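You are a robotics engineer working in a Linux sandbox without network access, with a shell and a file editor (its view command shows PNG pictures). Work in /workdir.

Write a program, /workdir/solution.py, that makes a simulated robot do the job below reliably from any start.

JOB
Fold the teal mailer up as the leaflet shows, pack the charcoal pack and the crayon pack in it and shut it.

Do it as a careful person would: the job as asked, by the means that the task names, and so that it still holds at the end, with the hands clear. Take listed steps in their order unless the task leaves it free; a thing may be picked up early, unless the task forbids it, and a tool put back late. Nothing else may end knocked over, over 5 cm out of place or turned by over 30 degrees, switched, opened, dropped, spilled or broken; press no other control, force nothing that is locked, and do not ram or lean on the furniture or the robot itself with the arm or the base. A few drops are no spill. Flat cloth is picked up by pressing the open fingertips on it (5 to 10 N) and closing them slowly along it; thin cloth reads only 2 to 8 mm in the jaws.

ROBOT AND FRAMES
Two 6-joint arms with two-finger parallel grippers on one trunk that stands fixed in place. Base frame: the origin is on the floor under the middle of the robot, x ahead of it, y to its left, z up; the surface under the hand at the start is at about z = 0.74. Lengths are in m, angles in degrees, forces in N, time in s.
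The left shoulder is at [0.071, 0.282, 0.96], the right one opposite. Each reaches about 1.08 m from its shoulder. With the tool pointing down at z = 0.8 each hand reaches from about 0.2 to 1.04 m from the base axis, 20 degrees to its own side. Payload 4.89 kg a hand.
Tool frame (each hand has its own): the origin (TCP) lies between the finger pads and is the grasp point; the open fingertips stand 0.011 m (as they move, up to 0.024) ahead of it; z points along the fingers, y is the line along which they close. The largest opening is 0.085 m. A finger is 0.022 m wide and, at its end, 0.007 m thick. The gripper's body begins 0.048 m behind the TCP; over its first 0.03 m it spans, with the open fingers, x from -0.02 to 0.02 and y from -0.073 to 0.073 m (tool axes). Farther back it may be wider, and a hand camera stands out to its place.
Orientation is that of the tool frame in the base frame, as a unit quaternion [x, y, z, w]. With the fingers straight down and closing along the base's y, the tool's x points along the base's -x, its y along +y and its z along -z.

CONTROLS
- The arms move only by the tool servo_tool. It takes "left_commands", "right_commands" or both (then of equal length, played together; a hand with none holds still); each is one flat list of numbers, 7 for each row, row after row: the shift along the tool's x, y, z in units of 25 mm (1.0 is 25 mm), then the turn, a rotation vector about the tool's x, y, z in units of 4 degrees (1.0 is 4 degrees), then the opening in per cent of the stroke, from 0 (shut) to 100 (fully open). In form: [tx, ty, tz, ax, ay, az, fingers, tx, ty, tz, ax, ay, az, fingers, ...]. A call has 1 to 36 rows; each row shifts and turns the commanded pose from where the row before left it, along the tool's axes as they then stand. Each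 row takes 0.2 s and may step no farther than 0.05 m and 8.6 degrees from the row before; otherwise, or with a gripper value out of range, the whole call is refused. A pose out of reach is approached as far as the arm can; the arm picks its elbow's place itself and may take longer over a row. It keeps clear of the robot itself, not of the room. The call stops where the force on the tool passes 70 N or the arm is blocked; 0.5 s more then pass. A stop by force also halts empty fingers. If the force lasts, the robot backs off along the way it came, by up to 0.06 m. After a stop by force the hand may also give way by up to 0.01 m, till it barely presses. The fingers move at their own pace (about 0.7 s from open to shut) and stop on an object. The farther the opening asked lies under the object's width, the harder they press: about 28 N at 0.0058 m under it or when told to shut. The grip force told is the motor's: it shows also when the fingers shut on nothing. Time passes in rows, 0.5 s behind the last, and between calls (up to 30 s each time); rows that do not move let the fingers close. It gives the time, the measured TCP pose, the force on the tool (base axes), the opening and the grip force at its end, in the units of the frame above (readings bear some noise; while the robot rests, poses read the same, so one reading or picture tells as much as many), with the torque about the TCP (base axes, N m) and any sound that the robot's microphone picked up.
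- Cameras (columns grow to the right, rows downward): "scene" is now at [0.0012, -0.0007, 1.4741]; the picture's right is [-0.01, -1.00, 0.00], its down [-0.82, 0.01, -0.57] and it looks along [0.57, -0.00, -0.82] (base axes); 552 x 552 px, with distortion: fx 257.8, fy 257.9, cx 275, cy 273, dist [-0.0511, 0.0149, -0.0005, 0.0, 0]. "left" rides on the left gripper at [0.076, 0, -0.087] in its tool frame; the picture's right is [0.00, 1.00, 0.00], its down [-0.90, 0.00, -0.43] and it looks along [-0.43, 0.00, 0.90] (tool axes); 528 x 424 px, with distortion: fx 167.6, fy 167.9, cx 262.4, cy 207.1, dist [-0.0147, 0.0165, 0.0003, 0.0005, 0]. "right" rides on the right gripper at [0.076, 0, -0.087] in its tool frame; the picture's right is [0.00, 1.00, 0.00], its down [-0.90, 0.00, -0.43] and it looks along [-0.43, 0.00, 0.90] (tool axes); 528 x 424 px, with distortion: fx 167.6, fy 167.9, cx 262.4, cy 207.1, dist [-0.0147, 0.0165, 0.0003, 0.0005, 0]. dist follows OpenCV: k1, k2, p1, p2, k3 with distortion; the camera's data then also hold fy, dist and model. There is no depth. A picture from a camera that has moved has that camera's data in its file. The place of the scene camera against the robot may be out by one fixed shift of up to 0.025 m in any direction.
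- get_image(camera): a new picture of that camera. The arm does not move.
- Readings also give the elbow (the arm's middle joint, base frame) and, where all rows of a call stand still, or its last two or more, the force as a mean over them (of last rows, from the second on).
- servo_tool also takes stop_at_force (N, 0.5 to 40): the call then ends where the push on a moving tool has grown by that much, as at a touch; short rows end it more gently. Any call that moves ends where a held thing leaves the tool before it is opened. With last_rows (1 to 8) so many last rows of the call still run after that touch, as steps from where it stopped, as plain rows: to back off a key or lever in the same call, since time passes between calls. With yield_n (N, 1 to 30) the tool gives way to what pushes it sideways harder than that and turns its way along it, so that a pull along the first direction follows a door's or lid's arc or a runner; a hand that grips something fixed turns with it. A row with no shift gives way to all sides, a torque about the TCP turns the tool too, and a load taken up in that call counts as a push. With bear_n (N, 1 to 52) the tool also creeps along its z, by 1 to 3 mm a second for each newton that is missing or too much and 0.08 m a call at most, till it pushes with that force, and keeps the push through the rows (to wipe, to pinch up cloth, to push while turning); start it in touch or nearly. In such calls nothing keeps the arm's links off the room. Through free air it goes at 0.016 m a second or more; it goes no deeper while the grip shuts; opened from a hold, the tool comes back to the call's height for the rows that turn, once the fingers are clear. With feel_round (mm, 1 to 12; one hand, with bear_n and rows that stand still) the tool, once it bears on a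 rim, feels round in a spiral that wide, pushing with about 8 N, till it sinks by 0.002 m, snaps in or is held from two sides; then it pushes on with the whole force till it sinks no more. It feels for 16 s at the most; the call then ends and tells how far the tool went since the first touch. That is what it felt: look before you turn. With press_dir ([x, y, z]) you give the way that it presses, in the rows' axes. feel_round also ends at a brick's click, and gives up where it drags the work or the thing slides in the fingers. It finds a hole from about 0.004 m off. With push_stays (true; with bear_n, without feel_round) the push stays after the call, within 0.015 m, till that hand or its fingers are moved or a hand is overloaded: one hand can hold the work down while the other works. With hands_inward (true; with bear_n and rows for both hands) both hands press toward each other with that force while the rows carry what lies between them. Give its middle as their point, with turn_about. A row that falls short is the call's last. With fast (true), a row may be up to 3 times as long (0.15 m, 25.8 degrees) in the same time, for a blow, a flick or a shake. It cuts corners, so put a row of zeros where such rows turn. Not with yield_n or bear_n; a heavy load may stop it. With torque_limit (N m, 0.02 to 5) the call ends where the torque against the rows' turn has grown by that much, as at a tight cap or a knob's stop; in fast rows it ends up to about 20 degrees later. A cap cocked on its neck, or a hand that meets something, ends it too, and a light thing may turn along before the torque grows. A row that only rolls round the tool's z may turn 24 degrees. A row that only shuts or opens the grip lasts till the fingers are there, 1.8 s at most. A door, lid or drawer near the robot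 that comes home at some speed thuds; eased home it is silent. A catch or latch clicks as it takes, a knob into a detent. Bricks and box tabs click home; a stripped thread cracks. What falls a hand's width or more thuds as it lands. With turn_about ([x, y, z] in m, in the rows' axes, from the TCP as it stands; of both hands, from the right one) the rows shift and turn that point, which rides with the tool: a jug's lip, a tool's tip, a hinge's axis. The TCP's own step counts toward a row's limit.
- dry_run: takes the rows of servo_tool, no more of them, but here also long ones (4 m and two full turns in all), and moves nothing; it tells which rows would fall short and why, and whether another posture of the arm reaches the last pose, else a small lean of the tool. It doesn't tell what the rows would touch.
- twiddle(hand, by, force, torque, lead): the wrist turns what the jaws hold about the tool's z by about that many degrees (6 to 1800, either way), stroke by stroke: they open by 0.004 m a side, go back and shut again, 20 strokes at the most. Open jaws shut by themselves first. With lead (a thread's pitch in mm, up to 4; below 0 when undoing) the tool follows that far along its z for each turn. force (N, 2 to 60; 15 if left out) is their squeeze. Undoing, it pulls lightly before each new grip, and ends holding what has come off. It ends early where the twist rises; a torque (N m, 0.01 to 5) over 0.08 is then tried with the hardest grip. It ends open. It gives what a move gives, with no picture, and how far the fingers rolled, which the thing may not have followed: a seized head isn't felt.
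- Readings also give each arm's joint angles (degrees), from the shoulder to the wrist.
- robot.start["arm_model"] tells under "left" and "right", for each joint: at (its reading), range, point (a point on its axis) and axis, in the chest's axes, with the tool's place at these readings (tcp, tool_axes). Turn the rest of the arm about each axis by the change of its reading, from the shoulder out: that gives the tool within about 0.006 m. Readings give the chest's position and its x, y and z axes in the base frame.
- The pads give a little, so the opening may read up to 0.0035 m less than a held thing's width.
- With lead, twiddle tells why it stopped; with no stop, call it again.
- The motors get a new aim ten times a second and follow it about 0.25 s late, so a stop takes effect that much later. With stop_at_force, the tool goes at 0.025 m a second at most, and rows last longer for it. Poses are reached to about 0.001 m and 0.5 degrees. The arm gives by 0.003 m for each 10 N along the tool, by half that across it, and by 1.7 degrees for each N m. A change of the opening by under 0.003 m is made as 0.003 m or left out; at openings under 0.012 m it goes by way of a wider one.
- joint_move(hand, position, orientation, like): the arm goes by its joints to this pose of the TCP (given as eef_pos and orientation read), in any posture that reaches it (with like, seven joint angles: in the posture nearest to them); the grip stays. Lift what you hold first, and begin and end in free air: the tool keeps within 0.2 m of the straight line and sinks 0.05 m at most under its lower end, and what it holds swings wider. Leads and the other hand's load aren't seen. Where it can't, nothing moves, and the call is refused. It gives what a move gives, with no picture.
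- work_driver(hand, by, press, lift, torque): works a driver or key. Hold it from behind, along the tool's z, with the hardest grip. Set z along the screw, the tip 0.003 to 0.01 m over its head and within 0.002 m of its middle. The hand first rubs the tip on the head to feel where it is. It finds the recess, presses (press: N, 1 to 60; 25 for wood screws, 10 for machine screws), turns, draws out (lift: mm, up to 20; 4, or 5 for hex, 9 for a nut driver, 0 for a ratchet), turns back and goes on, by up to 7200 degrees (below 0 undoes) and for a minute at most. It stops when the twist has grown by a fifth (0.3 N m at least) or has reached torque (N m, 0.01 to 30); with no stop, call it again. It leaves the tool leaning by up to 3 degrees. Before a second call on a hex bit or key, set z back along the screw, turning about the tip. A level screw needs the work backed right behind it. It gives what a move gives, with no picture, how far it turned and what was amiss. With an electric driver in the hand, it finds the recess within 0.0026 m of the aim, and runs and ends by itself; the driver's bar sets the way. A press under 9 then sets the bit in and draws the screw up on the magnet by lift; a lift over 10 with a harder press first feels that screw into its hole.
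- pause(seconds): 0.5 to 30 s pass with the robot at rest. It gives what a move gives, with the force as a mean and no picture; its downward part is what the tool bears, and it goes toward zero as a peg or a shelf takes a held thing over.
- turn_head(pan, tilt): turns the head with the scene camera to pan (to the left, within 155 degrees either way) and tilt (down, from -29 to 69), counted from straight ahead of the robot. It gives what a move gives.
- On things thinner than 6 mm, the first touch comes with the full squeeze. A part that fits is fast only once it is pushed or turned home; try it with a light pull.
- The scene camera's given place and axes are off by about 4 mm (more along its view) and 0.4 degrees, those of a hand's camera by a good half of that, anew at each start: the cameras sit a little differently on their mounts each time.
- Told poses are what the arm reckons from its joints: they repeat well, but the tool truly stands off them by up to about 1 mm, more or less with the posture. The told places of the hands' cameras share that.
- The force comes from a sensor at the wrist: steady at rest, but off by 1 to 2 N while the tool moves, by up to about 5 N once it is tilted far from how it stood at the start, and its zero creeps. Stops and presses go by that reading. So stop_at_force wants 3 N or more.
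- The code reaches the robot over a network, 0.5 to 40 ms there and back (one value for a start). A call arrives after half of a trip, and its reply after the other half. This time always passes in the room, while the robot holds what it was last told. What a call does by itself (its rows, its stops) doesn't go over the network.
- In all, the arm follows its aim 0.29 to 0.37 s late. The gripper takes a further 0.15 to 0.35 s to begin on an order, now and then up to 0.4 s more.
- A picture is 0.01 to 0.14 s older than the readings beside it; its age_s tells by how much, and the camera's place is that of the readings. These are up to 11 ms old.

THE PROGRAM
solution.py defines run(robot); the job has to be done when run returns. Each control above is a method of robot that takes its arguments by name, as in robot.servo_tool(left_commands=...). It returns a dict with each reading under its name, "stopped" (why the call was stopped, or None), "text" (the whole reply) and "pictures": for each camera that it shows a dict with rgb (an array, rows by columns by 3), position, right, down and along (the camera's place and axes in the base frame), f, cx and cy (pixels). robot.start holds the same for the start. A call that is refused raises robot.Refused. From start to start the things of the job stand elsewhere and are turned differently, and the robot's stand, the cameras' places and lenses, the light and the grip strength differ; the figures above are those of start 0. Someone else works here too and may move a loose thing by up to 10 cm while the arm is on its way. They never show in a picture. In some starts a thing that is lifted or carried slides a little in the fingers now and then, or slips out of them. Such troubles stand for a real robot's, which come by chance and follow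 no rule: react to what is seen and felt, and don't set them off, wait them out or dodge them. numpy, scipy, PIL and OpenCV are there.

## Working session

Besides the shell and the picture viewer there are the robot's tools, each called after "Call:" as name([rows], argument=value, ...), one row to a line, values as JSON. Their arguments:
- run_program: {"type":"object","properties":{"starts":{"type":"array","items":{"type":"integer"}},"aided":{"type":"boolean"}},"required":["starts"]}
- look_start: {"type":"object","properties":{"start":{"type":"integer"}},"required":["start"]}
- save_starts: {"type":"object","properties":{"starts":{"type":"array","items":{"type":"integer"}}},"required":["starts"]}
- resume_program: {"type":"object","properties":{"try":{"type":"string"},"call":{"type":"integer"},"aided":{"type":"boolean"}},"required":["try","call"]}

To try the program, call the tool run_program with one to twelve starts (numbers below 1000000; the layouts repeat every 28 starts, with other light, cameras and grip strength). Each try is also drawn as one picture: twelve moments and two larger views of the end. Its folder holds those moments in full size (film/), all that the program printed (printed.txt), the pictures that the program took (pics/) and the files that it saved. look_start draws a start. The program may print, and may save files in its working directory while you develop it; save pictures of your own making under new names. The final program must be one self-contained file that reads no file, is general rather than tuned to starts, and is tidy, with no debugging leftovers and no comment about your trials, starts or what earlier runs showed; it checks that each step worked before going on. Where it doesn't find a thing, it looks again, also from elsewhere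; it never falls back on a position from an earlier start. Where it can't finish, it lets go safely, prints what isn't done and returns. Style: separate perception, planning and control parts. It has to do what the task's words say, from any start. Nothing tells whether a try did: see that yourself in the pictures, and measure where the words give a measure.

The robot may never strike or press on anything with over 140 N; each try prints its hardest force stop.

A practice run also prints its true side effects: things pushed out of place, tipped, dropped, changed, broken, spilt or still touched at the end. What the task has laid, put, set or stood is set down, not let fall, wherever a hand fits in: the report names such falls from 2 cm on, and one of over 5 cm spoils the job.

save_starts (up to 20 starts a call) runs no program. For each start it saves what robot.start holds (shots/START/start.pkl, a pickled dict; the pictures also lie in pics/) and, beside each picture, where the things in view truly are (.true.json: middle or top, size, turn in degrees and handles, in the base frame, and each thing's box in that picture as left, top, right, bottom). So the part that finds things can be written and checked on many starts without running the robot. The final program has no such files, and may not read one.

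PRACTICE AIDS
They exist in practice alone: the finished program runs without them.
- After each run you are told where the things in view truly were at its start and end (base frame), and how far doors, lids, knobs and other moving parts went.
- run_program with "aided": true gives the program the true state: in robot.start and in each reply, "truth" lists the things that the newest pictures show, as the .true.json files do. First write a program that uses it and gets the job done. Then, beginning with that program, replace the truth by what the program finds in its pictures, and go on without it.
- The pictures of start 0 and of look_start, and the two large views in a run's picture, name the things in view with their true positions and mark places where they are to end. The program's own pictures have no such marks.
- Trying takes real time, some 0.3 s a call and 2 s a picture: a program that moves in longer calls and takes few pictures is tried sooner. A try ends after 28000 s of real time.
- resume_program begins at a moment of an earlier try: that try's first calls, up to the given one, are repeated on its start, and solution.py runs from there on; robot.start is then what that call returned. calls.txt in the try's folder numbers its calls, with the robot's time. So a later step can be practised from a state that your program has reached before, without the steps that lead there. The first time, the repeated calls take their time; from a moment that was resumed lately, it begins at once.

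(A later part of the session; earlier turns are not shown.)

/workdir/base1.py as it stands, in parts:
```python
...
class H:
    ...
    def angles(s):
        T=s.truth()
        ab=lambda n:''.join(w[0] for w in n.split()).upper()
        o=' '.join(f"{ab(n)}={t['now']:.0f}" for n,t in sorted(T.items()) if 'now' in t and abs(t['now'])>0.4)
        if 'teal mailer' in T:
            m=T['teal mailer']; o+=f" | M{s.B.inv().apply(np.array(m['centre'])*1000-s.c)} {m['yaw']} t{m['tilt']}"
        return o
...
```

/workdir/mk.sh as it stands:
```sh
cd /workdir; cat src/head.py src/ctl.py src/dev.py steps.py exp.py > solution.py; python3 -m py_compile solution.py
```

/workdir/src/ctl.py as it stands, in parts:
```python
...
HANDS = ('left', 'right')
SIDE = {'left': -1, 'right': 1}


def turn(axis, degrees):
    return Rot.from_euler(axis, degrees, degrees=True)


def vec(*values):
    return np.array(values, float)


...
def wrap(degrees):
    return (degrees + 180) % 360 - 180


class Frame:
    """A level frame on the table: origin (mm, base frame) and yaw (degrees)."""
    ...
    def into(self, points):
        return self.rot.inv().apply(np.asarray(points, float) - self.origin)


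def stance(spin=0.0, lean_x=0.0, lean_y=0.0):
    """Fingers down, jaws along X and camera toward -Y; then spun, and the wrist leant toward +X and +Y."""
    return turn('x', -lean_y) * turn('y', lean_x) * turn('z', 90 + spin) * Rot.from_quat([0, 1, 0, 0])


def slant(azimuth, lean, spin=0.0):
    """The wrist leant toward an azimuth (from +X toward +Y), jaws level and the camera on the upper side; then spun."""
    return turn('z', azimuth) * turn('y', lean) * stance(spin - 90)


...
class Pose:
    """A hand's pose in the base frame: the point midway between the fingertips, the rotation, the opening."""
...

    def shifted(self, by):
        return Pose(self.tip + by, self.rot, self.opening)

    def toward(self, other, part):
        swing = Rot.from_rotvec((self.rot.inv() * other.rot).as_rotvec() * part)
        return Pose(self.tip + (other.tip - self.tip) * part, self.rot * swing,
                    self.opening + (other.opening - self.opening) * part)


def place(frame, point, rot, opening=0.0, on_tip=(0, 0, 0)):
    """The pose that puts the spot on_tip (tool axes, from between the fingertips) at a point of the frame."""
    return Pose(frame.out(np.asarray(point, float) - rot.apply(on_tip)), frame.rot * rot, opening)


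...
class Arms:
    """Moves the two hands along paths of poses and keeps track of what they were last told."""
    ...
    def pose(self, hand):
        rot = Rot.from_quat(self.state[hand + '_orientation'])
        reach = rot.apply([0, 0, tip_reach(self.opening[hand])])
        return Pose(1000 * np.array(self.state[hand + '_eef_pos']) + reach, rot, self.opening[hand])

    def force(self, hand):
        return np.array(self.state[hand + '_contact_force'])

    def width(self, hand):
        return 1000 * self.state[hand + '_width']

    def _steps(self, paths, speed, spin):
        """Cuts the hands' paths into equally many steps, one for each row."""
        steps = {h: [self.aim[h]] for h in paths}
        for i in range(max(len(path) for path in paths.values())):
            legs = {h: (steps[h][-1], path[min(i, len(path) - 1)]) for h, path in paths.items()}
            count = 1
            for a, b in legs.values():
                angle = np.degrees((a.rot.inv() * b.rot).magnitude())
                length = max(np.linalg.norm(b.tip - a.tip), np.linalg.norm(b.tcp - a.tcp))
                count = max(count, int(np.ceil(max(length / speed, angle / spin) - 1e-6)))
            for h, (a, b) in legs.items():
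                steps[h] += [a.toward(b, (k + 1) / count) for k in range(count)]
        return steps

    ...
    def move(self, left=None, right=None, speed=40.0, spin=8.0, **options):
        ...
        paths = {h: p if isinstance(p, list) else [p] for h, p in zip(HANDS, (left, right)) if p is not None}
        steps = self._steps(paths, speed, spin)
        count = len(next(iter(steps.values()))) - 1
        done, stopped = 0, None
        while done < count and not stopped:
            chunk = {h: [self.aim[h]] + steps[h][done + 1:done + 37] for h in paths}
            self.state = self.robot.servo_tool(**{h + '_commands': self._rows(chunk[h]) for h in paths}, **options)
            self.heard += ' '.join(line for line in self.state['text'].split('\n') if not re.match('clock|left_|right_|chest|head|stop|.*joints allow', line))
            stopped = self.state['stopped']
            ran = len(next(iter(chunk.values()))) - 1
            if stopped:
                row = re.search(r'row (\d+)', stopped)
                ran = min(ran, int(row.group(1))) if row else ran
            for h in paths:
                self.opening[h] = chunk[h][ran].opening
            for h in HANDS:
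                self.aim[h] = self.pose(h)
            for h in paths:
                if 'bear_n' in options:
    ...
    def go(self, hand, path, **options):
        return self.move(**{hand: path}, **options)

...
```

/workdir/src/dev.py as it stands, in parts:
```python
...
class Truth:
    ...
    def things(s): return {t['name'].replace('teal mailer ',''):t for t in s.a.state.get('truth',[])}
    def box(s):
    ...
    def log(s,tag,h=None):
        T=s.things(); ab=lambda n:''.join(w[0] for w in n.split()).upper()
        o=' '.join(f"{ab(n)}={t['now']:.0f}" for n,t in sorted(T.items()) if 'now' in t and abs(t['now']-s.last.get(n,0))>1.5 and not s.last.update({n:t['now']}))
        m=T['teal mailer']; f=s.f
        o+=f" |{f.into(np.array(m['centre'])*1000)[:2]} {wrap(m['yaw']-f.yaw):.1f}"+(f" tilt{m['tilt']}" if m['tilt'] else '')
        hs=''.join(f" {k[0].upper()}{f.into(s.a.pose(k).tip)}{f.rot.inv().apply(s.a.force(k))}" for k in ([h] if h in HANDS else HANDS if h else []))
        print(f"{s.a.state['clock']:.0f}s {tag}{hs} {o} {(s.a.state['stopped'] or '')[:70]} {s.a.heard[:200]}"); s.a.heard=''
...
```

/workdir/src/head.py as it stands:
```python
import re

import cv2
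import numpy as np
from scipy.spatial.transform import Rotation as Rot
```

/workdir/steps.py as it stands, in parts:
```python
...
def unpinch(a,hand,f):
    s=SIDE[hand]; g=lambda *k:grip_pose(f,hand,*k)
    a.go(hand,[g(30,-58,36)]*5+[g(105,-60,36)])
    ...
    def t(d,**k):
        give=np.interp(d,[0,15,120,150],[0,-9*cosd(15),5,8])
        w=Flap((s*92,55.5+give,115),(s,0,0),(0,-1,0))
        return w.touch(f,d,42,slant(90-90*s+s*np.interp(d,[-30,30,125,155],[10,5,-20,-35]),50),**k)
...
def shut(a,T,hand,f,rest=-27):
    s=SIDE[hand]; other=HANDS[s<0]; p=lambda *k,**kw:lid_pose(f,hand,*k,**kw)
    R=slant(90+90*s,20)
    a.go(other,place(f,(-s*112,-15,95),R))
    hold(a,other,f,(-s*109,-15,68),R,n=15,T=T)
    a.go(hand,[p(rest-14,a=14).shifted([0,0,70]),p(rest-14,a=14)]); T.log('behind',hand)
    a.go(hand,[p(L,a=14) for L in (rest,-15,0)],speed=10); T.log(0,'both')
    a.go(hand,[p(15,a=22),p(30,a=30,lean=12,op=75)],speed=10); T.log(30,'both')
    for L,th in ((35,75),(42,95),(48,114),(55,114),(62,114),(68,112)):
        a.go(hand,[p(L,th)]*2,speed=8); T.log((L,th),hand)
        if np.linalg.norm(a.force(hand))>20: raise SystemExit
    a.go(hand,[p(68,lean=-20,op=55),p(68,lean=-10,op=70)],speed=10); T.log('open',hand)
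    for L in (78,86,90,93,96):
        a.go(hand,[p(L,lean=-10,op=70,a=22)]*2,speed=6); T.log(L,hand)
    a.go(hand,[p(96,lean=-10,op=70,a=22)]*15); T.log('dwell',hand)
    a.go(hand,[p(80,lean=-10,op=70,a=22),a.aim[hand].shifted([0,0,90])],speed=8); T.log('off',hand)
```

```bash
cd /workdir && python3 - <<'E'
s=open('src/ctl.py').read()
s=s.replace('''        swing = Rot.from_rotvec((self.rot.inv() * other.rot).as_rotvec() * part)
        return Pose(self.tip + (other.tip - self.tip) * part, self.rot * swing,
                    self.opening + (other.opening - self.opening) * part)
''','''        """A pose on the way to another; the hand's camera never swings through the side away from the robot."""
        a, b = self.angles(), other.angles()
        lean_x, lean_y, spin = a + (b - a) * part
        rot = Rot.from_rotvec([lean_x, lean_y, 0], degrees=True) * turn('z', spin) * UPRIGHT
        return Pose(self.tip + (other.tip - self.tip) * part, rot, self.opening + (other.opening - self.opening) * part)
''')
s=s.replace('''    def shifted(self, by):''','''    def angles(self):
        """The lean (a level rotation vector) and the spin about the fingers that make up the rotation."""
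        x, y, z, w = (self.rot * UPRIGHT.inv()).as_quat()
        spin = wrap(2 * np.degrees(np.arctan2(z, w)))
        lean = (self.rot * UPRIGHT.inv() * turn('z', -spin)).as_rotvec(degrees=True)
        return vec(lean[0], lean[1], spin)

    def shifted(self, by):''')
s=s.replace("SIDE = {'left': -1, 'right': 1}\n","SIDE = {'left': -1, 'right': 1}\nUPRIGHT = Rot.from_quat([0, 1, 0, 0])\n")
s=s.replace("angle = np.degrees((a.rot.inv() * b.rot).magnitude())","angle = max(np.linalg.norm(b.angles() - a.angles()), np.degrees((a.rot.inv() * b.rot).magnitude()))")
s=s.replace("""            stopped = self.state['stopped']
""","""            stopped = self.state['stopped']
            if 'out of reach' in self.state['text']: print(self.heard); raise SystemExit
""")
open('src/ctl.py','w').write(s)
s=open('steps.py').read()
s=s.replace("R=slant(90+90*s,20)","R=stance(-s*90,-s*20)")
s=s.replace("""    a.go(hand,[p(L,a=14) for L in (rest,-15,0)],speed=10); T.log(0,'both')
""","""    a.go(hand,[p(L,a=14) for L in (rest,-15,0)],speed=10); T.log(0,'both')
    if a.force(other)[2]<8: raise SystemExit
""")
open('steps.py','w').write(s)
E
sh mk.sh
```

```text
(no output)
```

Call:
resume_program(try="040_start0", call=156, aided=true)

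```text
start 0: the program ran to its end; ended at 397 s after 27 calls; force stops 0; side effects: none; picture: runs/042_start0/film.png
truly, at the start (base frame, m): teal mailer middle [0.58, -0.016, 0.741], turned -84.0 degrees; charcoal pack middle [0.652, 0.329, 0.748], turned 64.0 degrees; teal mailer inside top [0.584, -0.016, 0.743], turned -84.0 degrees; crayon pack middle [0.484, -0.329, 0.748], turned 147.0 degrees; teal mailer right inner wall middle [0.602, -0.219, 0.741], turned to 0.0 degrees (shut 90.0, open 0.0); teal mailer right wall top middle [0.598, -0.185, 0.741], turned to 0.0 degrees (shut 90.0, open 0.0); teal mailer right front ear middle [0.51, -0.148, 0.741], turned to -0.0 degrees (shut 90.0, open 0.0); teal mailer right outer wall middle [0.595, -0.15, 0.741], turned to -0.0 degrees (shut 90.0, open 0.0); teal mailer left inner wall middle [0.559, 0.187, 0.741], turned to 0.0 degrees (shut 90.0, open 0.0); teal mailer left lid wing middle [0.737, 0.116, 0.741], turned to 0.0 degrees (shut 90.0, open 0.0); teal mailer left back ear middle [0.651, 0.116, 0.741], turned to 0.0 degrees (shut 90.0, open 0.0); teal mailer left wall top middle [0.563, 0.153, 0.741], turned to 0.0 degrees (shut 90.0, open 0.0); teal mailer right back ear middle [0.677, -0.13, 0.741], turned to 0.0 degrees (shut 90.0, open 0.0); teal mailer left outer wall middle [0.566, 0.118, 0.741], turned to -0.0 degrees (shut 90.0, open 0.0); teal mailer front wall middle [0.496, -0.025, 0.741], turned to 0.0 degrees (shut 90.0, open 0.0); teal mailer right lid wing middle [0.761, -0.113, 0.741], turned to 0.0 degrees (shut 90.0, open 0.0)
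truly, at the end (base frame, m): teal mailer middle [0.533, -0.001, 0.741], turned -97.0 degrees; charcoal pack middle [0.652, 0.329, 0.748], turned 64.0 degrees; crayon pack middle [0.484, -0.329, 0.748], turned 147.0 degrees; teal mailer left wall top middle [0.545, 0.099, 0.805], turned to 90.2 degrees (shut 90.0, open 0.0); teal mailer lid middle [0.533, -0.001, 0.802], turned to 91.4 degrees (shut 90.0, open 0.0); teal mailer left lid wing middle [0.545, 0.089, 0.779], turned to 92.6 degrees (shut 90.0, open 0.0); teal mailer left outer wall middle [0.545, 0.102, 0.773], turned to 89.6 degrees (shut 90.0, open 0.0); teal mailer left inner wall middle [0.544, 0.095, 0.774], turned to 89.1 degrees (shut 90.0, open 0.0); teal mailer right wall top middle [0.521, -0.1, 0.804], turned to 90.9 degrees (shut 90.0, open 0.0); teal mailer front wall middle [0.479, 0.006, 0.773], turned to 89.3 degrees (shut 90.0, open 0.0); teal mailer tuck flap middle [0.482, 0.005, 0.772], turned to 88.2 degrees (shut 90.0, open 0.0); teal mailer right lid wing middle [0.523, -0.092, 0.779], turned to 91.0 degrees (shut 90.0, open 0.0); teal mailer right inner wall middle [0.521, -0.096, 0.773], turned to 88.5 degrees (shut 90.0, open 0.0); teal mailer right outer wall middle [0.52, -0.104, 0.773], turned to 89.6 degrees (shut 90.0, open 0.0); teal mailer back wall middle [0.586, -0.007, 0.773], turned to 91.1 degrees (shut 90.0, open 0.0)
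truly, parts that move: teal mailer right inner wall turns from 90 (shut) to 0 (open) degrees: 0 at the start, 0 to 88.5 on the way, 88.5 at the end; teal mailer right wall top turns from 90 (shut) to 0 (open) degrees: 0 at the start, 0 to 91 on the way, 90.9 at the end; teal mailer right front ear turns from 90 (shut) to 0 (open) degrees: -0 at the start, -0 to 89.5 on the way, 89.5 at the end; teal mailer right outer wall turns from 90 (shut) to 0 (open) degrees: -0 at the start, -0 to 89.6 on the way, 89.6 at the end; teal mailer left inner wall turns from 90 (shut) to 0 (open) degrees: 0 at the start, 0 to 89.1 on the way, 89.1 at the end; teal mailer left lid wing turns from 90 (shut) to 0 (open) degrees: 0 at the start, 0 to 92.6 on the way, 92.6 at the end; teal mailer left back ear turns from 90 (shut) to 0 (open) degrees: 0 at the start, 0 to 0 on the way, 0 at the end; teal mailer left wall top turns from 90 (shut) to 0 (open) degrees: 0 at the start, 0 to 90.2 on the way, 90.2 at the end
355s hold L[-109.  -15.   63.][-0.6  1.8 15.5] BW=91 FW=90 LFE=90 LIW=89 LOW=90 LWT=90 L=-27 RFE=90 RIW=88 RLW=91 ROW=90 RWT=91 TF=76 |[0.4 0.2] -0.2  
357s behind R[ 24.3  81.6 132.3][-0.3 -0.5  2.2] RBE=90 |[0.4 0.2] -0.2  
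359s 0 L[-109.   -15.3   62.9][-1.4  1.2 15.4] R[ 24.7  13.6 155.8][0.1 0.8 1. ] L=-3 |[ 0.4 -1.8] -1.2  
362s 30 L[-109.   -15.5   62.8][-0.9  0.7 15.2] R[ 24.4 -18.6 139.2][-0.4  1.6  2.4] L=25 |[ 0.4 -1.8] -1.2  
363s (35, 75) R[ 24.4 -11.3 135.3][-0.1  1.1  1.6] L=27 TF=88 |[ 1.5 -5.8] -3.2  
364s (42, 95) R[ 24.2 -16.5 123. ][-0.9 -0.4  3.5] L=34 TF=105 |[ 1.5 -6.8] -3.2  
367s (48, 114) R[ 23.6 -17.7 112.7][0.4 0.1 5.5] L=40 TF=123 |[ 1.5 -6.8] -3.2  
368s (55, 114) R[ 23.5 -23.3 104.7][-2.1 -1.3  6.5] L=47 |[ 1.5 -6.8] -3.2  
369s (62, 114) R[ 23.7 -27.3  95. ][-2.5 -2.7  5.8] L=55 |[ 1.5 -6.8] -3.2  
371s (68, 112) R[ 23.7 -30.3  86.2][ 0.8 -4.6  6.5] L=62 |[ 1.5 -6.8] -3.2  
372s open R[ 24.  -49.2  89.6][-0.3  2.3  3.9] L=60 TF=106 |[ 2.5 -8.8] -4.2  
374s 78 R[ 24.2 -60.6  78.8][-0.   1.9  3.5] L=72 TF=103 |[  3.6 -11.8] -6.2  
375s 86 R[ 24.2 -63.5  67.7][-0.6 -0.8  4. ] L=82 TF=97 |[  3.6 -11.8] -6.2  
376s 90 R[ 24.1 -64.2  62.3][-0.1 -0.2  4. ] L=87 TF=93 |[  3.6 -11.8] -6.2  
377s 93 R[ 24.2 -64.1  57. ][-0.1 -0.9  3.9] L=91 TF=88 |[  3.6 -11.8] -6.2  
378s 96 R[ 23.9 -62.7  55.7][ 0.6 -0.5 10.2]  |[  3.6 -11.8] -6.2  
382s dwell R[ 23.9 -62.7  55.7][ 0.7 -0.1 10.3]  |[  3.6 -11.8] -6.2  
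385s off R[ 24.8 -62.7 141.7][ 0.2 -0.4  1. ]  |[  3.6 -11.8] -6.2  
398s end  |[  3.6 -11.8] -6.2  
{'left wall top': 90.2, 'lid': 91.4, 'left outer wall': 89.6, 'left inner wall': 89.1, 'left front ear': 89.5, 'right wall top': 90.9, 'front wall': 89.3, 'tuck flap': 88.2, 'right lid wing': 91.0, 'right front ear': 89.5, 'right inner wall': 88.5, 'right outer wall': 89.6, 'back wall': 91.1}
```

```bash
cd /workdir
cat > exp.py <<'E'
def pack(a,T,hand,f,name,half,zs,tilt):
    s=SIDE[hand]; t=T.things().get(name) or {'charcoal pack':{'centre':[.652,.329,.748],'yaw':64},'crayon pack':{'centre':[.484,-.329,.748],'yaw':147}}[name]
    yaw=-90+(t['yaw']+90+90)%180-90; c=np.array(t['centre'])*1000; P=Frame([c[0],c[1],740],yaw)
    off=s*30 if tilt else 0; R=stance(s*90); w=2*half
    g=lambda z,op:place(P,(off,0,z),R,op)
    a.go(hand,[Pose(a.aim[hand].tip*[1,1,0]+[0,0,990],a.aim[hand].rot,80),g(150,80),g(40,80),g(5,70)])
    a.go(hand,[g(5,w+4)]+[g(5,w-6)]*4); print(a.width(hand),a.state[hand+'_gripper_force'])
    Q=stance(s*90,-s*tilt); h=lambda z,op=w-6:place(f,(off,0,z),Q,op)
    a.go(hand,[g(20,w-6),g(95,w-6),h(95),h(45)],speed=25); T.log('over',hand); print(f.into(1000*np.array(T.things()[name]['centre'])),T.things()[name])
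    for z in zs:
        a.go(hand,[h(z)]*2,speed=4); T.log(z,hand); print('  ',f.into(1000*np.array(T.things()[name]['centre'])),T.things()[name]['tilt'])
        if a.force(hand)[2]>6: break
    a.go(hand,[h(z+2,w+4)]*4); T.log('open',hand); print('  ',a.width(hand),f.into(1000*np.array(T.things()[name]['centre'])),T.things()[name]['tilt'])
    a.go(hand,[h(60,w+4),h(110,w+4),place(f,(s*220,-20,150),R,w+4)],speed=15); T.log('out',hand)
def run(robot):
    a=Arms(robot); T=Truth(a); f=T.box(); a.opening={'left':0,'right':30}; a.aim={h:a.pose(h) for h in HANDS}; a.pressed.add('left')
    a.go('right',[place(f,(40,0,250),stance(90,5),85),place(f,(250,0,250),stance(90,5),85)])
    unpinch(a,'left',f); f=T.box()
    pack(a,T,'left',f,'charcoal pack',22.5,(28,24,21,18,15,12,9),4)
    pack(a,T,'right',f,'crayon pack',26,(32,28,25,23),0)
E
sh mk.sh
```

```text
(no output)
```

Call:
resume_program(try="040_start0", call=156, aided=true)

```text
start 0: the program crashed; ended at 363 s after 5 calls; force stops 0; side effects: kit charcoal is still touched; picture: runs/043_start0/film.png
truly, at the start (base frame, m): teal mailer middle [0.58, -0.016, 0.741], turned -84.0 degrees; charcoal pack middle [0.652, 0.329, 0.748], turned 64.0 degrees; teal mailer inside top [0.584, -0.016, 0.743], turned -84.0 degrees; crayon pack middle [0.484, -0.329, 0.748], turned 147.0 degrees; teal mailer right inner wall middle [0.602, -0.219, 0.741], turned to 0.0 degrees (shut 90.0, open 0.0); teal mailer right wall top middle [0.598, -0.185, 0.741], turned to 0.0 degrees (shut 90.0, open 0.0); teal mailer right front ear middle [0.51, -0.148, 0.741], turned to -0.0 degrees (shut 90.0, open 0.0); teal mailer right outer wall middle [0.595, -0.15, 0.741], turned to -0.0 degrees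 (shut 90.0, open 0.0); teal mailer left inner wall middle [0.559, 0.187, 0.741], turned to 0.0 degrees (shut 90.0, open 0.0); teal mailer left lid wing middle [0.737, 0.116, 0.741], turned to 0.0 degrees (shut 90.0, open 0.0); teal mailer left back ear middle [0.651, 0.116, 0.741], turned to 0.0 degrees (shut 90.0, open 0.0); teal mailer left wall top middle [0.563, 0.153, 0.741], turned to 0.0 degrees (shut 90.0, open 0.0); teal mailer right back ear middle [0.677, -0.13, 0.741], turned to 0.0 degrees (shut 90.0, open 0.0); teal mailer left outer wall middle [0.566, 0.118, 0.741], turned to -0.0 degrees (shut 90.0, open 0.0); teal mailer front wall middle [0.496, -0.025, 0.741], turned to 0.0 degrees (shut 90.0, open 0.0); teal mailer right lid wing middle [0.761, -0.113, 0.741], turned to 0.0 degrees (shut 90.0, open 0.0)
truly, at the end (base frame, m): teal mailer middle [0.509, -0.14, 0.742], turned -104.0 degrees; charcoal pack middle [0.545, 0.004, 0.801], turned 89.0 degrees; teal mailer inside top [0.512, -0.141, 0.743], turned -104.0 degrees; crayon pack middle [0.484, -0.329, 0.748], turned 147.0 degrees; teal mailer left wall top middle [0.533, -0.043, 0.805], turned to 90.2 degrees (shut 90.0, open 0.0); teal mailer left outer wall middle [0.534, -0.04, 0.773], turned to 89.6 degrees (shut 90.0, open 0.0); teal mailer left inner wall middle [0.532, -0.046, 0.774], turned to 89.1 degrees (shut 90.0, open 0.0); teal mailer left front ear middle [0.504, -0.035, 0.772], turned to 89.5 degrees (shut 90.0, open 0.0); teal mailer left lid wing middle [0.584, -0.065, 0.862], turned to 92.3 degrees (shut 90.0, open 0.0); teal mailer tuck flap middle [0.582, -0.158, 0.917], turned to 75.2 degrees (shut 90.0, open 0.0); teal mailer right lid wing middle [0.539, -0.242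, 0.862], turned to 90.7 degrees (shut 90.0, open 0.0); teal mailer lid middle [0.582, -0.158, 0.852], turned to -25.2 degrees (shut 90.0, open 0.0); teal mailer front wall middle [0.456, -0.127, 0.773], turned to 89.6 degrees (shut 90.0, open 0.0); teal mailer back wall middle [0.561, -0.153, 0.773], turned to 90.4 degrees (shut 90.0, open 0.0); teal mailer right wall top middle [0.484, -0.237, 0.805], turned to 90.9 degrees (shut 90.0, open 0.0); teal mailer right inner wall middle [0.485, -0.233, 0.774], turned to 88.4 degrees (shut 90.0, open 0.0)
truly, parts that move: teal mailer right inner wall turns from 90 (shut) to 0 (open) degrees: 0 at the start, 0 to 88.4 on the way, 88.4 at the end; teal mailer right wall top turns from 90 (shut) to 0 (open) degrees: 0 at the start, 0 to 91 on the way, 90.9 at the end; teal mailer right front ear turns from 90 (shut) to 0 (open) degrees: -0 at the start, -0 to 89.5 on the way, 89.5 at the end; teal mailer right outer wall turns from 90 (shut) to 0 (open) degrees: -0 at the start, -0 to 89.6 on the way, 89.6 at the end; teal mailer left inner wall turns from 90 (shut) to 0 (open) degrees: 0 at the start, 0 to 89.1 on the way, 89.1 at the end; teal mailer left lid wing turns from 90 (shut) to 0 (open) degrees: 0 at the start, 0 to 92.3 on the way, 92.3 at the end; teal mailer left back ear turns from 90 (shut) to 0 (open) degrees: 0 at the start, 0 to 0 on the way, 0 at the end; teal mailer left wall top turns from 90 (shut) to 0 (open) degrees: 0 at the start, 0 to 90.2 on the way, 90.2 at the end
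44.4 20.3
363s over L[-29.   -0.1  45.4][ 0.1 -0.6  3. ] BW=90 FW=90 LFE=90 LIW=89 LOW=90 LWT=90 L=-25 RBE=90 RFE=90 RIW=88 RLW=91 ROW=90 RWT=91 TF=75 |[142.9 -33.9] -13.2  
Traceback (most recent call last):
  File "solution.py", line 463, in run
    pack(a,T,'left',f,'charcoal pack',22.5,(28,24,21,18,15,12,9),4)
    ~~~~^^^^^^^^^^^^^^^^^^^^^^^^^^^^^^^^^^^^^^^^^^^^^^^^^^^^^^^^^^^
  File "solution.py", line 453, in pack
    a.go(hand,[g(20,w-6),g(95,w-6),h(95),h(45)],speed=25); T.log('over',hand); print(f.into(1000*np.array(T.things()[name]['centre'])),T.things()[name])
                                                                                                          ~~~~~~~~~~^^^^^^
KeyError: 'charcoal pack'
```

```bash
cd /workdir; cut -c1-220 runs/043_start0/printed.txt | head -30
```

```text
44.4 20.3
363s over L[-29.   -0.1  45.4][ 0.1 -0.6  3. ] BW=90 FW=90 LFE=90 LIW=89 LOW=90 LWT=90 L=-25 RBE=90 RFE=90 RIW=88 RLW=91 ROW=90 RWT=91 TF=75 |[142.9 -33.9] -13.2  
Traceback (most recent call last):
  File "solution.py", line 463, in run
    pack(a,T,'left',f,'charcoal pack',22.5,(28,24,21,18,15,12,9),4)
    ~~~~^^^^^^^^^^^^^^^^^^^^^^^^^^^^^^^^^^^^^^^^^^^^^^^^^^^^^^^^^^^
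  File "solution.py", line 453, in pack
    a.go(hand,[g(20,w-6),g(95,w-6),h(95),h(45)],speed=25); T.log('over',hand); print(f.into(1000*np.array(T.things()[name]['centre'])),T.things()[name])
                                                                                                          ~~~~~~~~~~^^^^^^
KeyError: 'charcoal pack'
```

```bash
cd /workdir; ls; cat mk.sh
```

```text
__pycache__
base0.py
base1.py
exp.py
kin.py
lib0.py
mk.sh
montage.py
pics
runs
shots
solution.py
src
start0
steps.py
v
cd /workdir; cat src/head.py src/ctl.py src/dev.py steps.py exp.py > solution.py; python3 -m py_compile solution.py
```

```bash
cd /workdir; cat src/head.py src/ctl.py src/dev.py
```

```text
import re

import cv2
import numpy as np
from scipy.spatial.transform import Rotation as Rot

# ---------------------------------------------------------------- geometry

HANDS = ('left', 'right')
SIDE = {'left': -1, 'right': 1}
UPRIGHT = Rot.from_quat([0, 1, 0, 0])


def turn(axis, degrees):
    return Rot.from_euler(axis, degrees, degrees=True)


def vec(*values):
    return np.array(values, float)


def sind(degrees):
    return np.sin(np.radians(degrees))


def cosd(degrees):
    return np.cos(np.radians(degrees))


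def wrap(degrees):
    return (degrees + 180) % 360 - 180


class Frame:
    """A level frame on the table: origin (mm, base frame) and yaw (degrees)."""

    def __init__(self, origin, yaw):
        self.origin, self.yaw = np.array(origin, float), float(yaw)
        self.rot = turn('z', self.yaw)

    def out(self, points):
        return self.rot.apply(points) + self.origin

    def into(self, points):
        return self.rot.inv().apply(np.asarray(points, float) - self.origin)


def stance(spin=0.0, lean_x=0.0, lean_y=0.0):
    """Fingers down, jaws along X and camera toward -Y; then spun, and the wrist leant toward +X and +Y."""
    return turn('x', -lean_y) * turn('y', lean_x) * turn('z', 90 + spin) * Rot.from_quat([0, 1, 0, 0])


def slant(azimuth, lean, spin=0.0):
    """The wrist leant toward an azimuth (from +X toward +Y), jaws level and the camera on the upper side; then spun."""
    return turn('z', azimuth) * turn('y', lean) * stance(spin - 90)


def tip_reach(opening):
    """How far the fingertips stand ahead of the TCP at this opening (mm)."""
    return np.sqrt(57.5 ** 2 - (opening / 2 - 5.7) ** 2) - 33.1


class Pose:
    """A hand's pose in the base frame: the point midway between the fingertips, the rotation, the opening."""

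    def __init__(self, tip, rot, opening):
        self.tip, self.rot, self.opening = np.array(tip, float), rot, float(opening)

    @property
    def tcp(self):
        return self.tip - self.rot.apply([0, 0, tip_reach(self.opening)])

    def angles(self):
        """The lean (a level rotation vector) and the spin about the fingers that make up the rotation."""
        x, y, z, w = (self.rot * UPRIGHT.inv()).as_quat()
        spin = wrap(2 * np.degrees(np.arctan2(z, w)))
        lean = (self.rot * UPRIGHT.inv() * turn('z', -spin)).as_rotvec(degrees=True)
        return vec(lean[0], lean[1], spin)

    def shifted(self, by):
        return Pose(self.tip + by, self.rot, self.opening)

    def toward(self, other, part):
        """A pose on the way to another; the hand's camera never swings through the side away from the robot."""
        a, b = self.angles(), other.angles()
        lean_x, lean_y, spin = a + (b - a) * part
        rot = Rot.from_rotvec([lean_x, lean_y, 0], degrees=True) * turn('z', spin) * UPRIGHT
        return Pose(self.tip + (other.tip - self.tip) * part, rot, self.opening + (other.opening - self.opening) * part)


def place(frame, point, rot, opening=0.0, on_tip=(0, 0, 0)):
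    """The pose that puts the spot on_tip (tool axes, from between the fingertips) at a point of the frame."""
    return Pose(frame.out(np.asarray(point, float) - rot.apply(on_tip)), frame.rot * rot, opening)


class Flap:
    """A panel on its crease: a point of the crease, the way it lies flat and the way it stands when folded."""

    def __init__(self, crease, flat, folded):
        self.crease, self.flat, self.folded = (np.array(v, float) for v in (crease, flat, folded))

    def point(self, angle, radius):
        return self.crease + radius * (self.flat * cosd(angle) + self.folded * sind(angle))

    def normal(self, angle):
        return self.folded * cosd(angle) - self.flat * sind(angle)

    def touch(self, frame, angle, radius, rot, opening=0.0, finger=0, gap=0.0):
        """The pose in which the shut fingertips, or one finger (1 or -1 along the tool's y), lie against its outer face."""
        normal = self.normal(angle)
        across = np.abs(rot.inv().apply(normal))
        half = 11 * across[0] + (3.5 if finger else 7) * across[1]
        return place(frame, self.point(angle, radius) - normal * (1.5 + half + gap), rot, opening,
                     (0, finger * (opening / 2 + 3.5), 0))


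# ----------------------------------------------------------------- control

class Unfinished(Exception):
    """A step of the job could not be done."""


class Arms:
    """Moves the two hands along paths of poses and keeps track of what they were last told."""

    def __init__(self, robot):
        self.robot = robot
        self.state = robot.start
        self.opening = {h: min(85.0, 1000 * robot.start[h + '_width']) for h in HANDS}
        self.aim = {h: self.pose(h) for h in HANDS}
        self.pressed = set()
        self.heard = ''

    def pose(self, hand):
        rot = Rot.from_quat(self.state[hand + '_orientation'])
        reach = rot.apply([0, 0, tip_reach(self.opening[hand])])
        return Pose(1000 * np.array(self.state[hand + '_eef_pos']) + reach, rot, self.opening[hand])

    def force(self, hand):
        return np.array(self.state[hand + '_contact_force'])

    def width(self, hand):
        return 1000 * self.state[hand + '_width']

    def _steps(self, paths, speed, spin):
        """Cuts the hands' paths into equally many steps, one for each row."""
        steps = {h: [self.aim[h]] for h in paths}
        for i in range(max(len(path) for path in paths.values())):
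            legs = {h: (steps[h][-1], path[min(i, len(path) - 1)]) for h, path in paths.items()}
            count = 1
            for a, b in legs.values():
                angle = max(np.linalg.norm(b.angles() - a.angles()), np.degrees((a.rot.inv() * b.rot).magnitude()))
                length = max(np.linalg.norm(b.tip - a.tip), np.linalg.norm(b.tcp - a.tcp))
                count = max(count, int(np.ceil(max(length / speed, angle / spin) - 1e-6)))
            for h, (a, b) in legs.items():
                steps[h] += [a.toward(b, (k + 1) / count) for k in range(count)]
        return steps

    @staticmethod
    def _rows(steps):
        rows = []
        for a, b in zip(steps, steps[1:]):
            rows += list(a.rot.inv().apply(b.tcp - a.tcp) / 25)
            rows += list((a.rot.inv() * b.rot).as_rotvec(degrees=True) / 4)
            rows.append(np.clip(b.opening / 0.85, 0, 100))
        return [float(value) for value in rows]

    def move(self, left=None, right=None, speed=40.0, spin=8.0, **options):
        """Runs one or both hands through their poses at up to speed mm and spin degrees a row.

        Returns why the robot stopped short, or None."""
        paths = {h: p if isinstance(p, list) else [p] for h, p in zip(HANDS, (left, right)) if p is not None}
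        steps = self._steps(paths, speed, spin)
        count = len(next(iter(steps.values()))) - 1
        done, stopped = 0, None
        while done < count and not stopped:
            chunk = {h: [self.aim[h]] + steps[h][done + 1:done + 37] for h in paths}
            self.state = self.robot.servo_tool(**{h + '_commands': self._rows(chunk[h]) for h in paths}, **options)
            self.heard += ' '.join(line for line in self.state['text'].split('\n') if not re.match('clock|left_|right_|chest|head|stop|.*joints allow', line))
            stopped = self.state['stopped']
            if 'out of reach' in self.state['text']: print(self.heard); raise SystemExit
            ran = len(next(iter(chunk.values()))) - 1
            if stopped:
                row = re.search(r'row (\d+)', stopped)
                ran = min(ran, int(row.group(1))) if row else ran
            for h in paths:
                self.opening[h] = chunk[h][ran].opening
            for h in HANDS:
                self.aim[h] = self.pose(h)
            for h in paths:
                if 'bear_n' in options:
                    self.pressed.add(h)
                elif h in self.pressed:
                    self.pressed.remove(h)
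                elif not stopped:
                    lag = np.linalg.norm(self.aim[h].tip - chunk[h][-1].tip)
                    if lag < 2 + 0.4 * np.linalg.norm(self.force(h)):
                        self.aim[h] = chunk[h][-1]
                    else:
                        self.heard += f' SHORT {h} {lag:.0f}'
            done += ran
            if stopped and 'left the tool' in stopped and 'stop_at_force' not in options:
                stopped = None
                done -= 1
        return stopped

    def go(self, hand, path, **options):
        return self.move(**{hand: path}, **options)

    def bear(self, hand, path, newtons, direction, **options):
        """Runs the path while the hand pushes along a direction of the base frame."""
        along = self.aim[hand].rot.inv().apply(direction / np.linalg.norm(direction))
        return self.go(hand, path, bear_n=newtons, press_dir=[float(v) for v in along], **options)
import time, pickle
np.set_printoptions(precision=1,suppress=True,linewidth=200)
class Truth:
    def __init__(s,arms): s.a=arms; s.f=None; s.last={}
    def things(s): return {t['name'].replace('teal mailer ',''):t for t in s.a.state.get('truth',[])}
    def box(s):
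        T=s.things(); m=T['teal mailer']; c=np.array(m['centre'])*1000; yaw=m['yaw']
        # the parts' pivots give a finer yaw
        P=[];Q=[]
        for n,q in (('left outer wall',(-103.3,0)),('right outer wall',(103.3,0)),('front wall',(0,-54)),('back wall',(0,54))):
            if n in T: P.append(np.array(T[n]['pivot'][:2])*1000); Q.append(q)
        P.append(c[:2]);Q.append((0,0)); P=np.array(P);Q=np.array(Q,float)
        if len(P)>=4:
            p=(P-P.mean(0))@[1,1j]; q=(Q-Q.mean(0))@[1,1j]; y=np.degrees(np.angle((p*q.conj()).sum())); yaw=float(np.clip(yaw+wrap(y-yaw),yaw-.5,yaw+.5))
        o=P.mean(0)-turn('z',yaw).apply([*Q.mean(0),0])[:2]
        s.f=Frame([o[0],o[1],740],yaw); return s.f
    def log(s,tag,h=None):
        T=s.things(); ab=lambda n:''.join(w[0] for w in n.split()).upper()
        o=' '.join(f"{ab(n)}={t['now']:.0f}" for n,t in sorted(T.items()) if 'now' in t and abs(t['now']-s.last.get(n,0))>1.5 and not s.last.update({n:t['now']}))
        m=T['teal mailer']; f=s.f
        o+=f" |{f.into(np.array(m['centre'])*1000)[:2]} {wrap(m['yaw']-f.yaw):.1f}"+(f" tilt{m['tilt']}" if m['tilt'] else '')
        hs=''.join(f" {k[0].upper()}{f.into(s.a.pose(k).tip)}{f.rot.inv().apply(s.a.force(k))}" for k in ([h] if h in HANDS else HANDS if h else []))
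        print(f"{s.a.state['clock']:.0f}s {tag}{hs} {o} {(s.a.state['stopped'] or '')[:70]} {s.a.heard[:200]}"); s.a.heard=''
    def missing(s):
        print('listed:',sorted(''.join(w[0] for w in n.split()).upper() for n,t in s.things().items() if 'now' in t))
```

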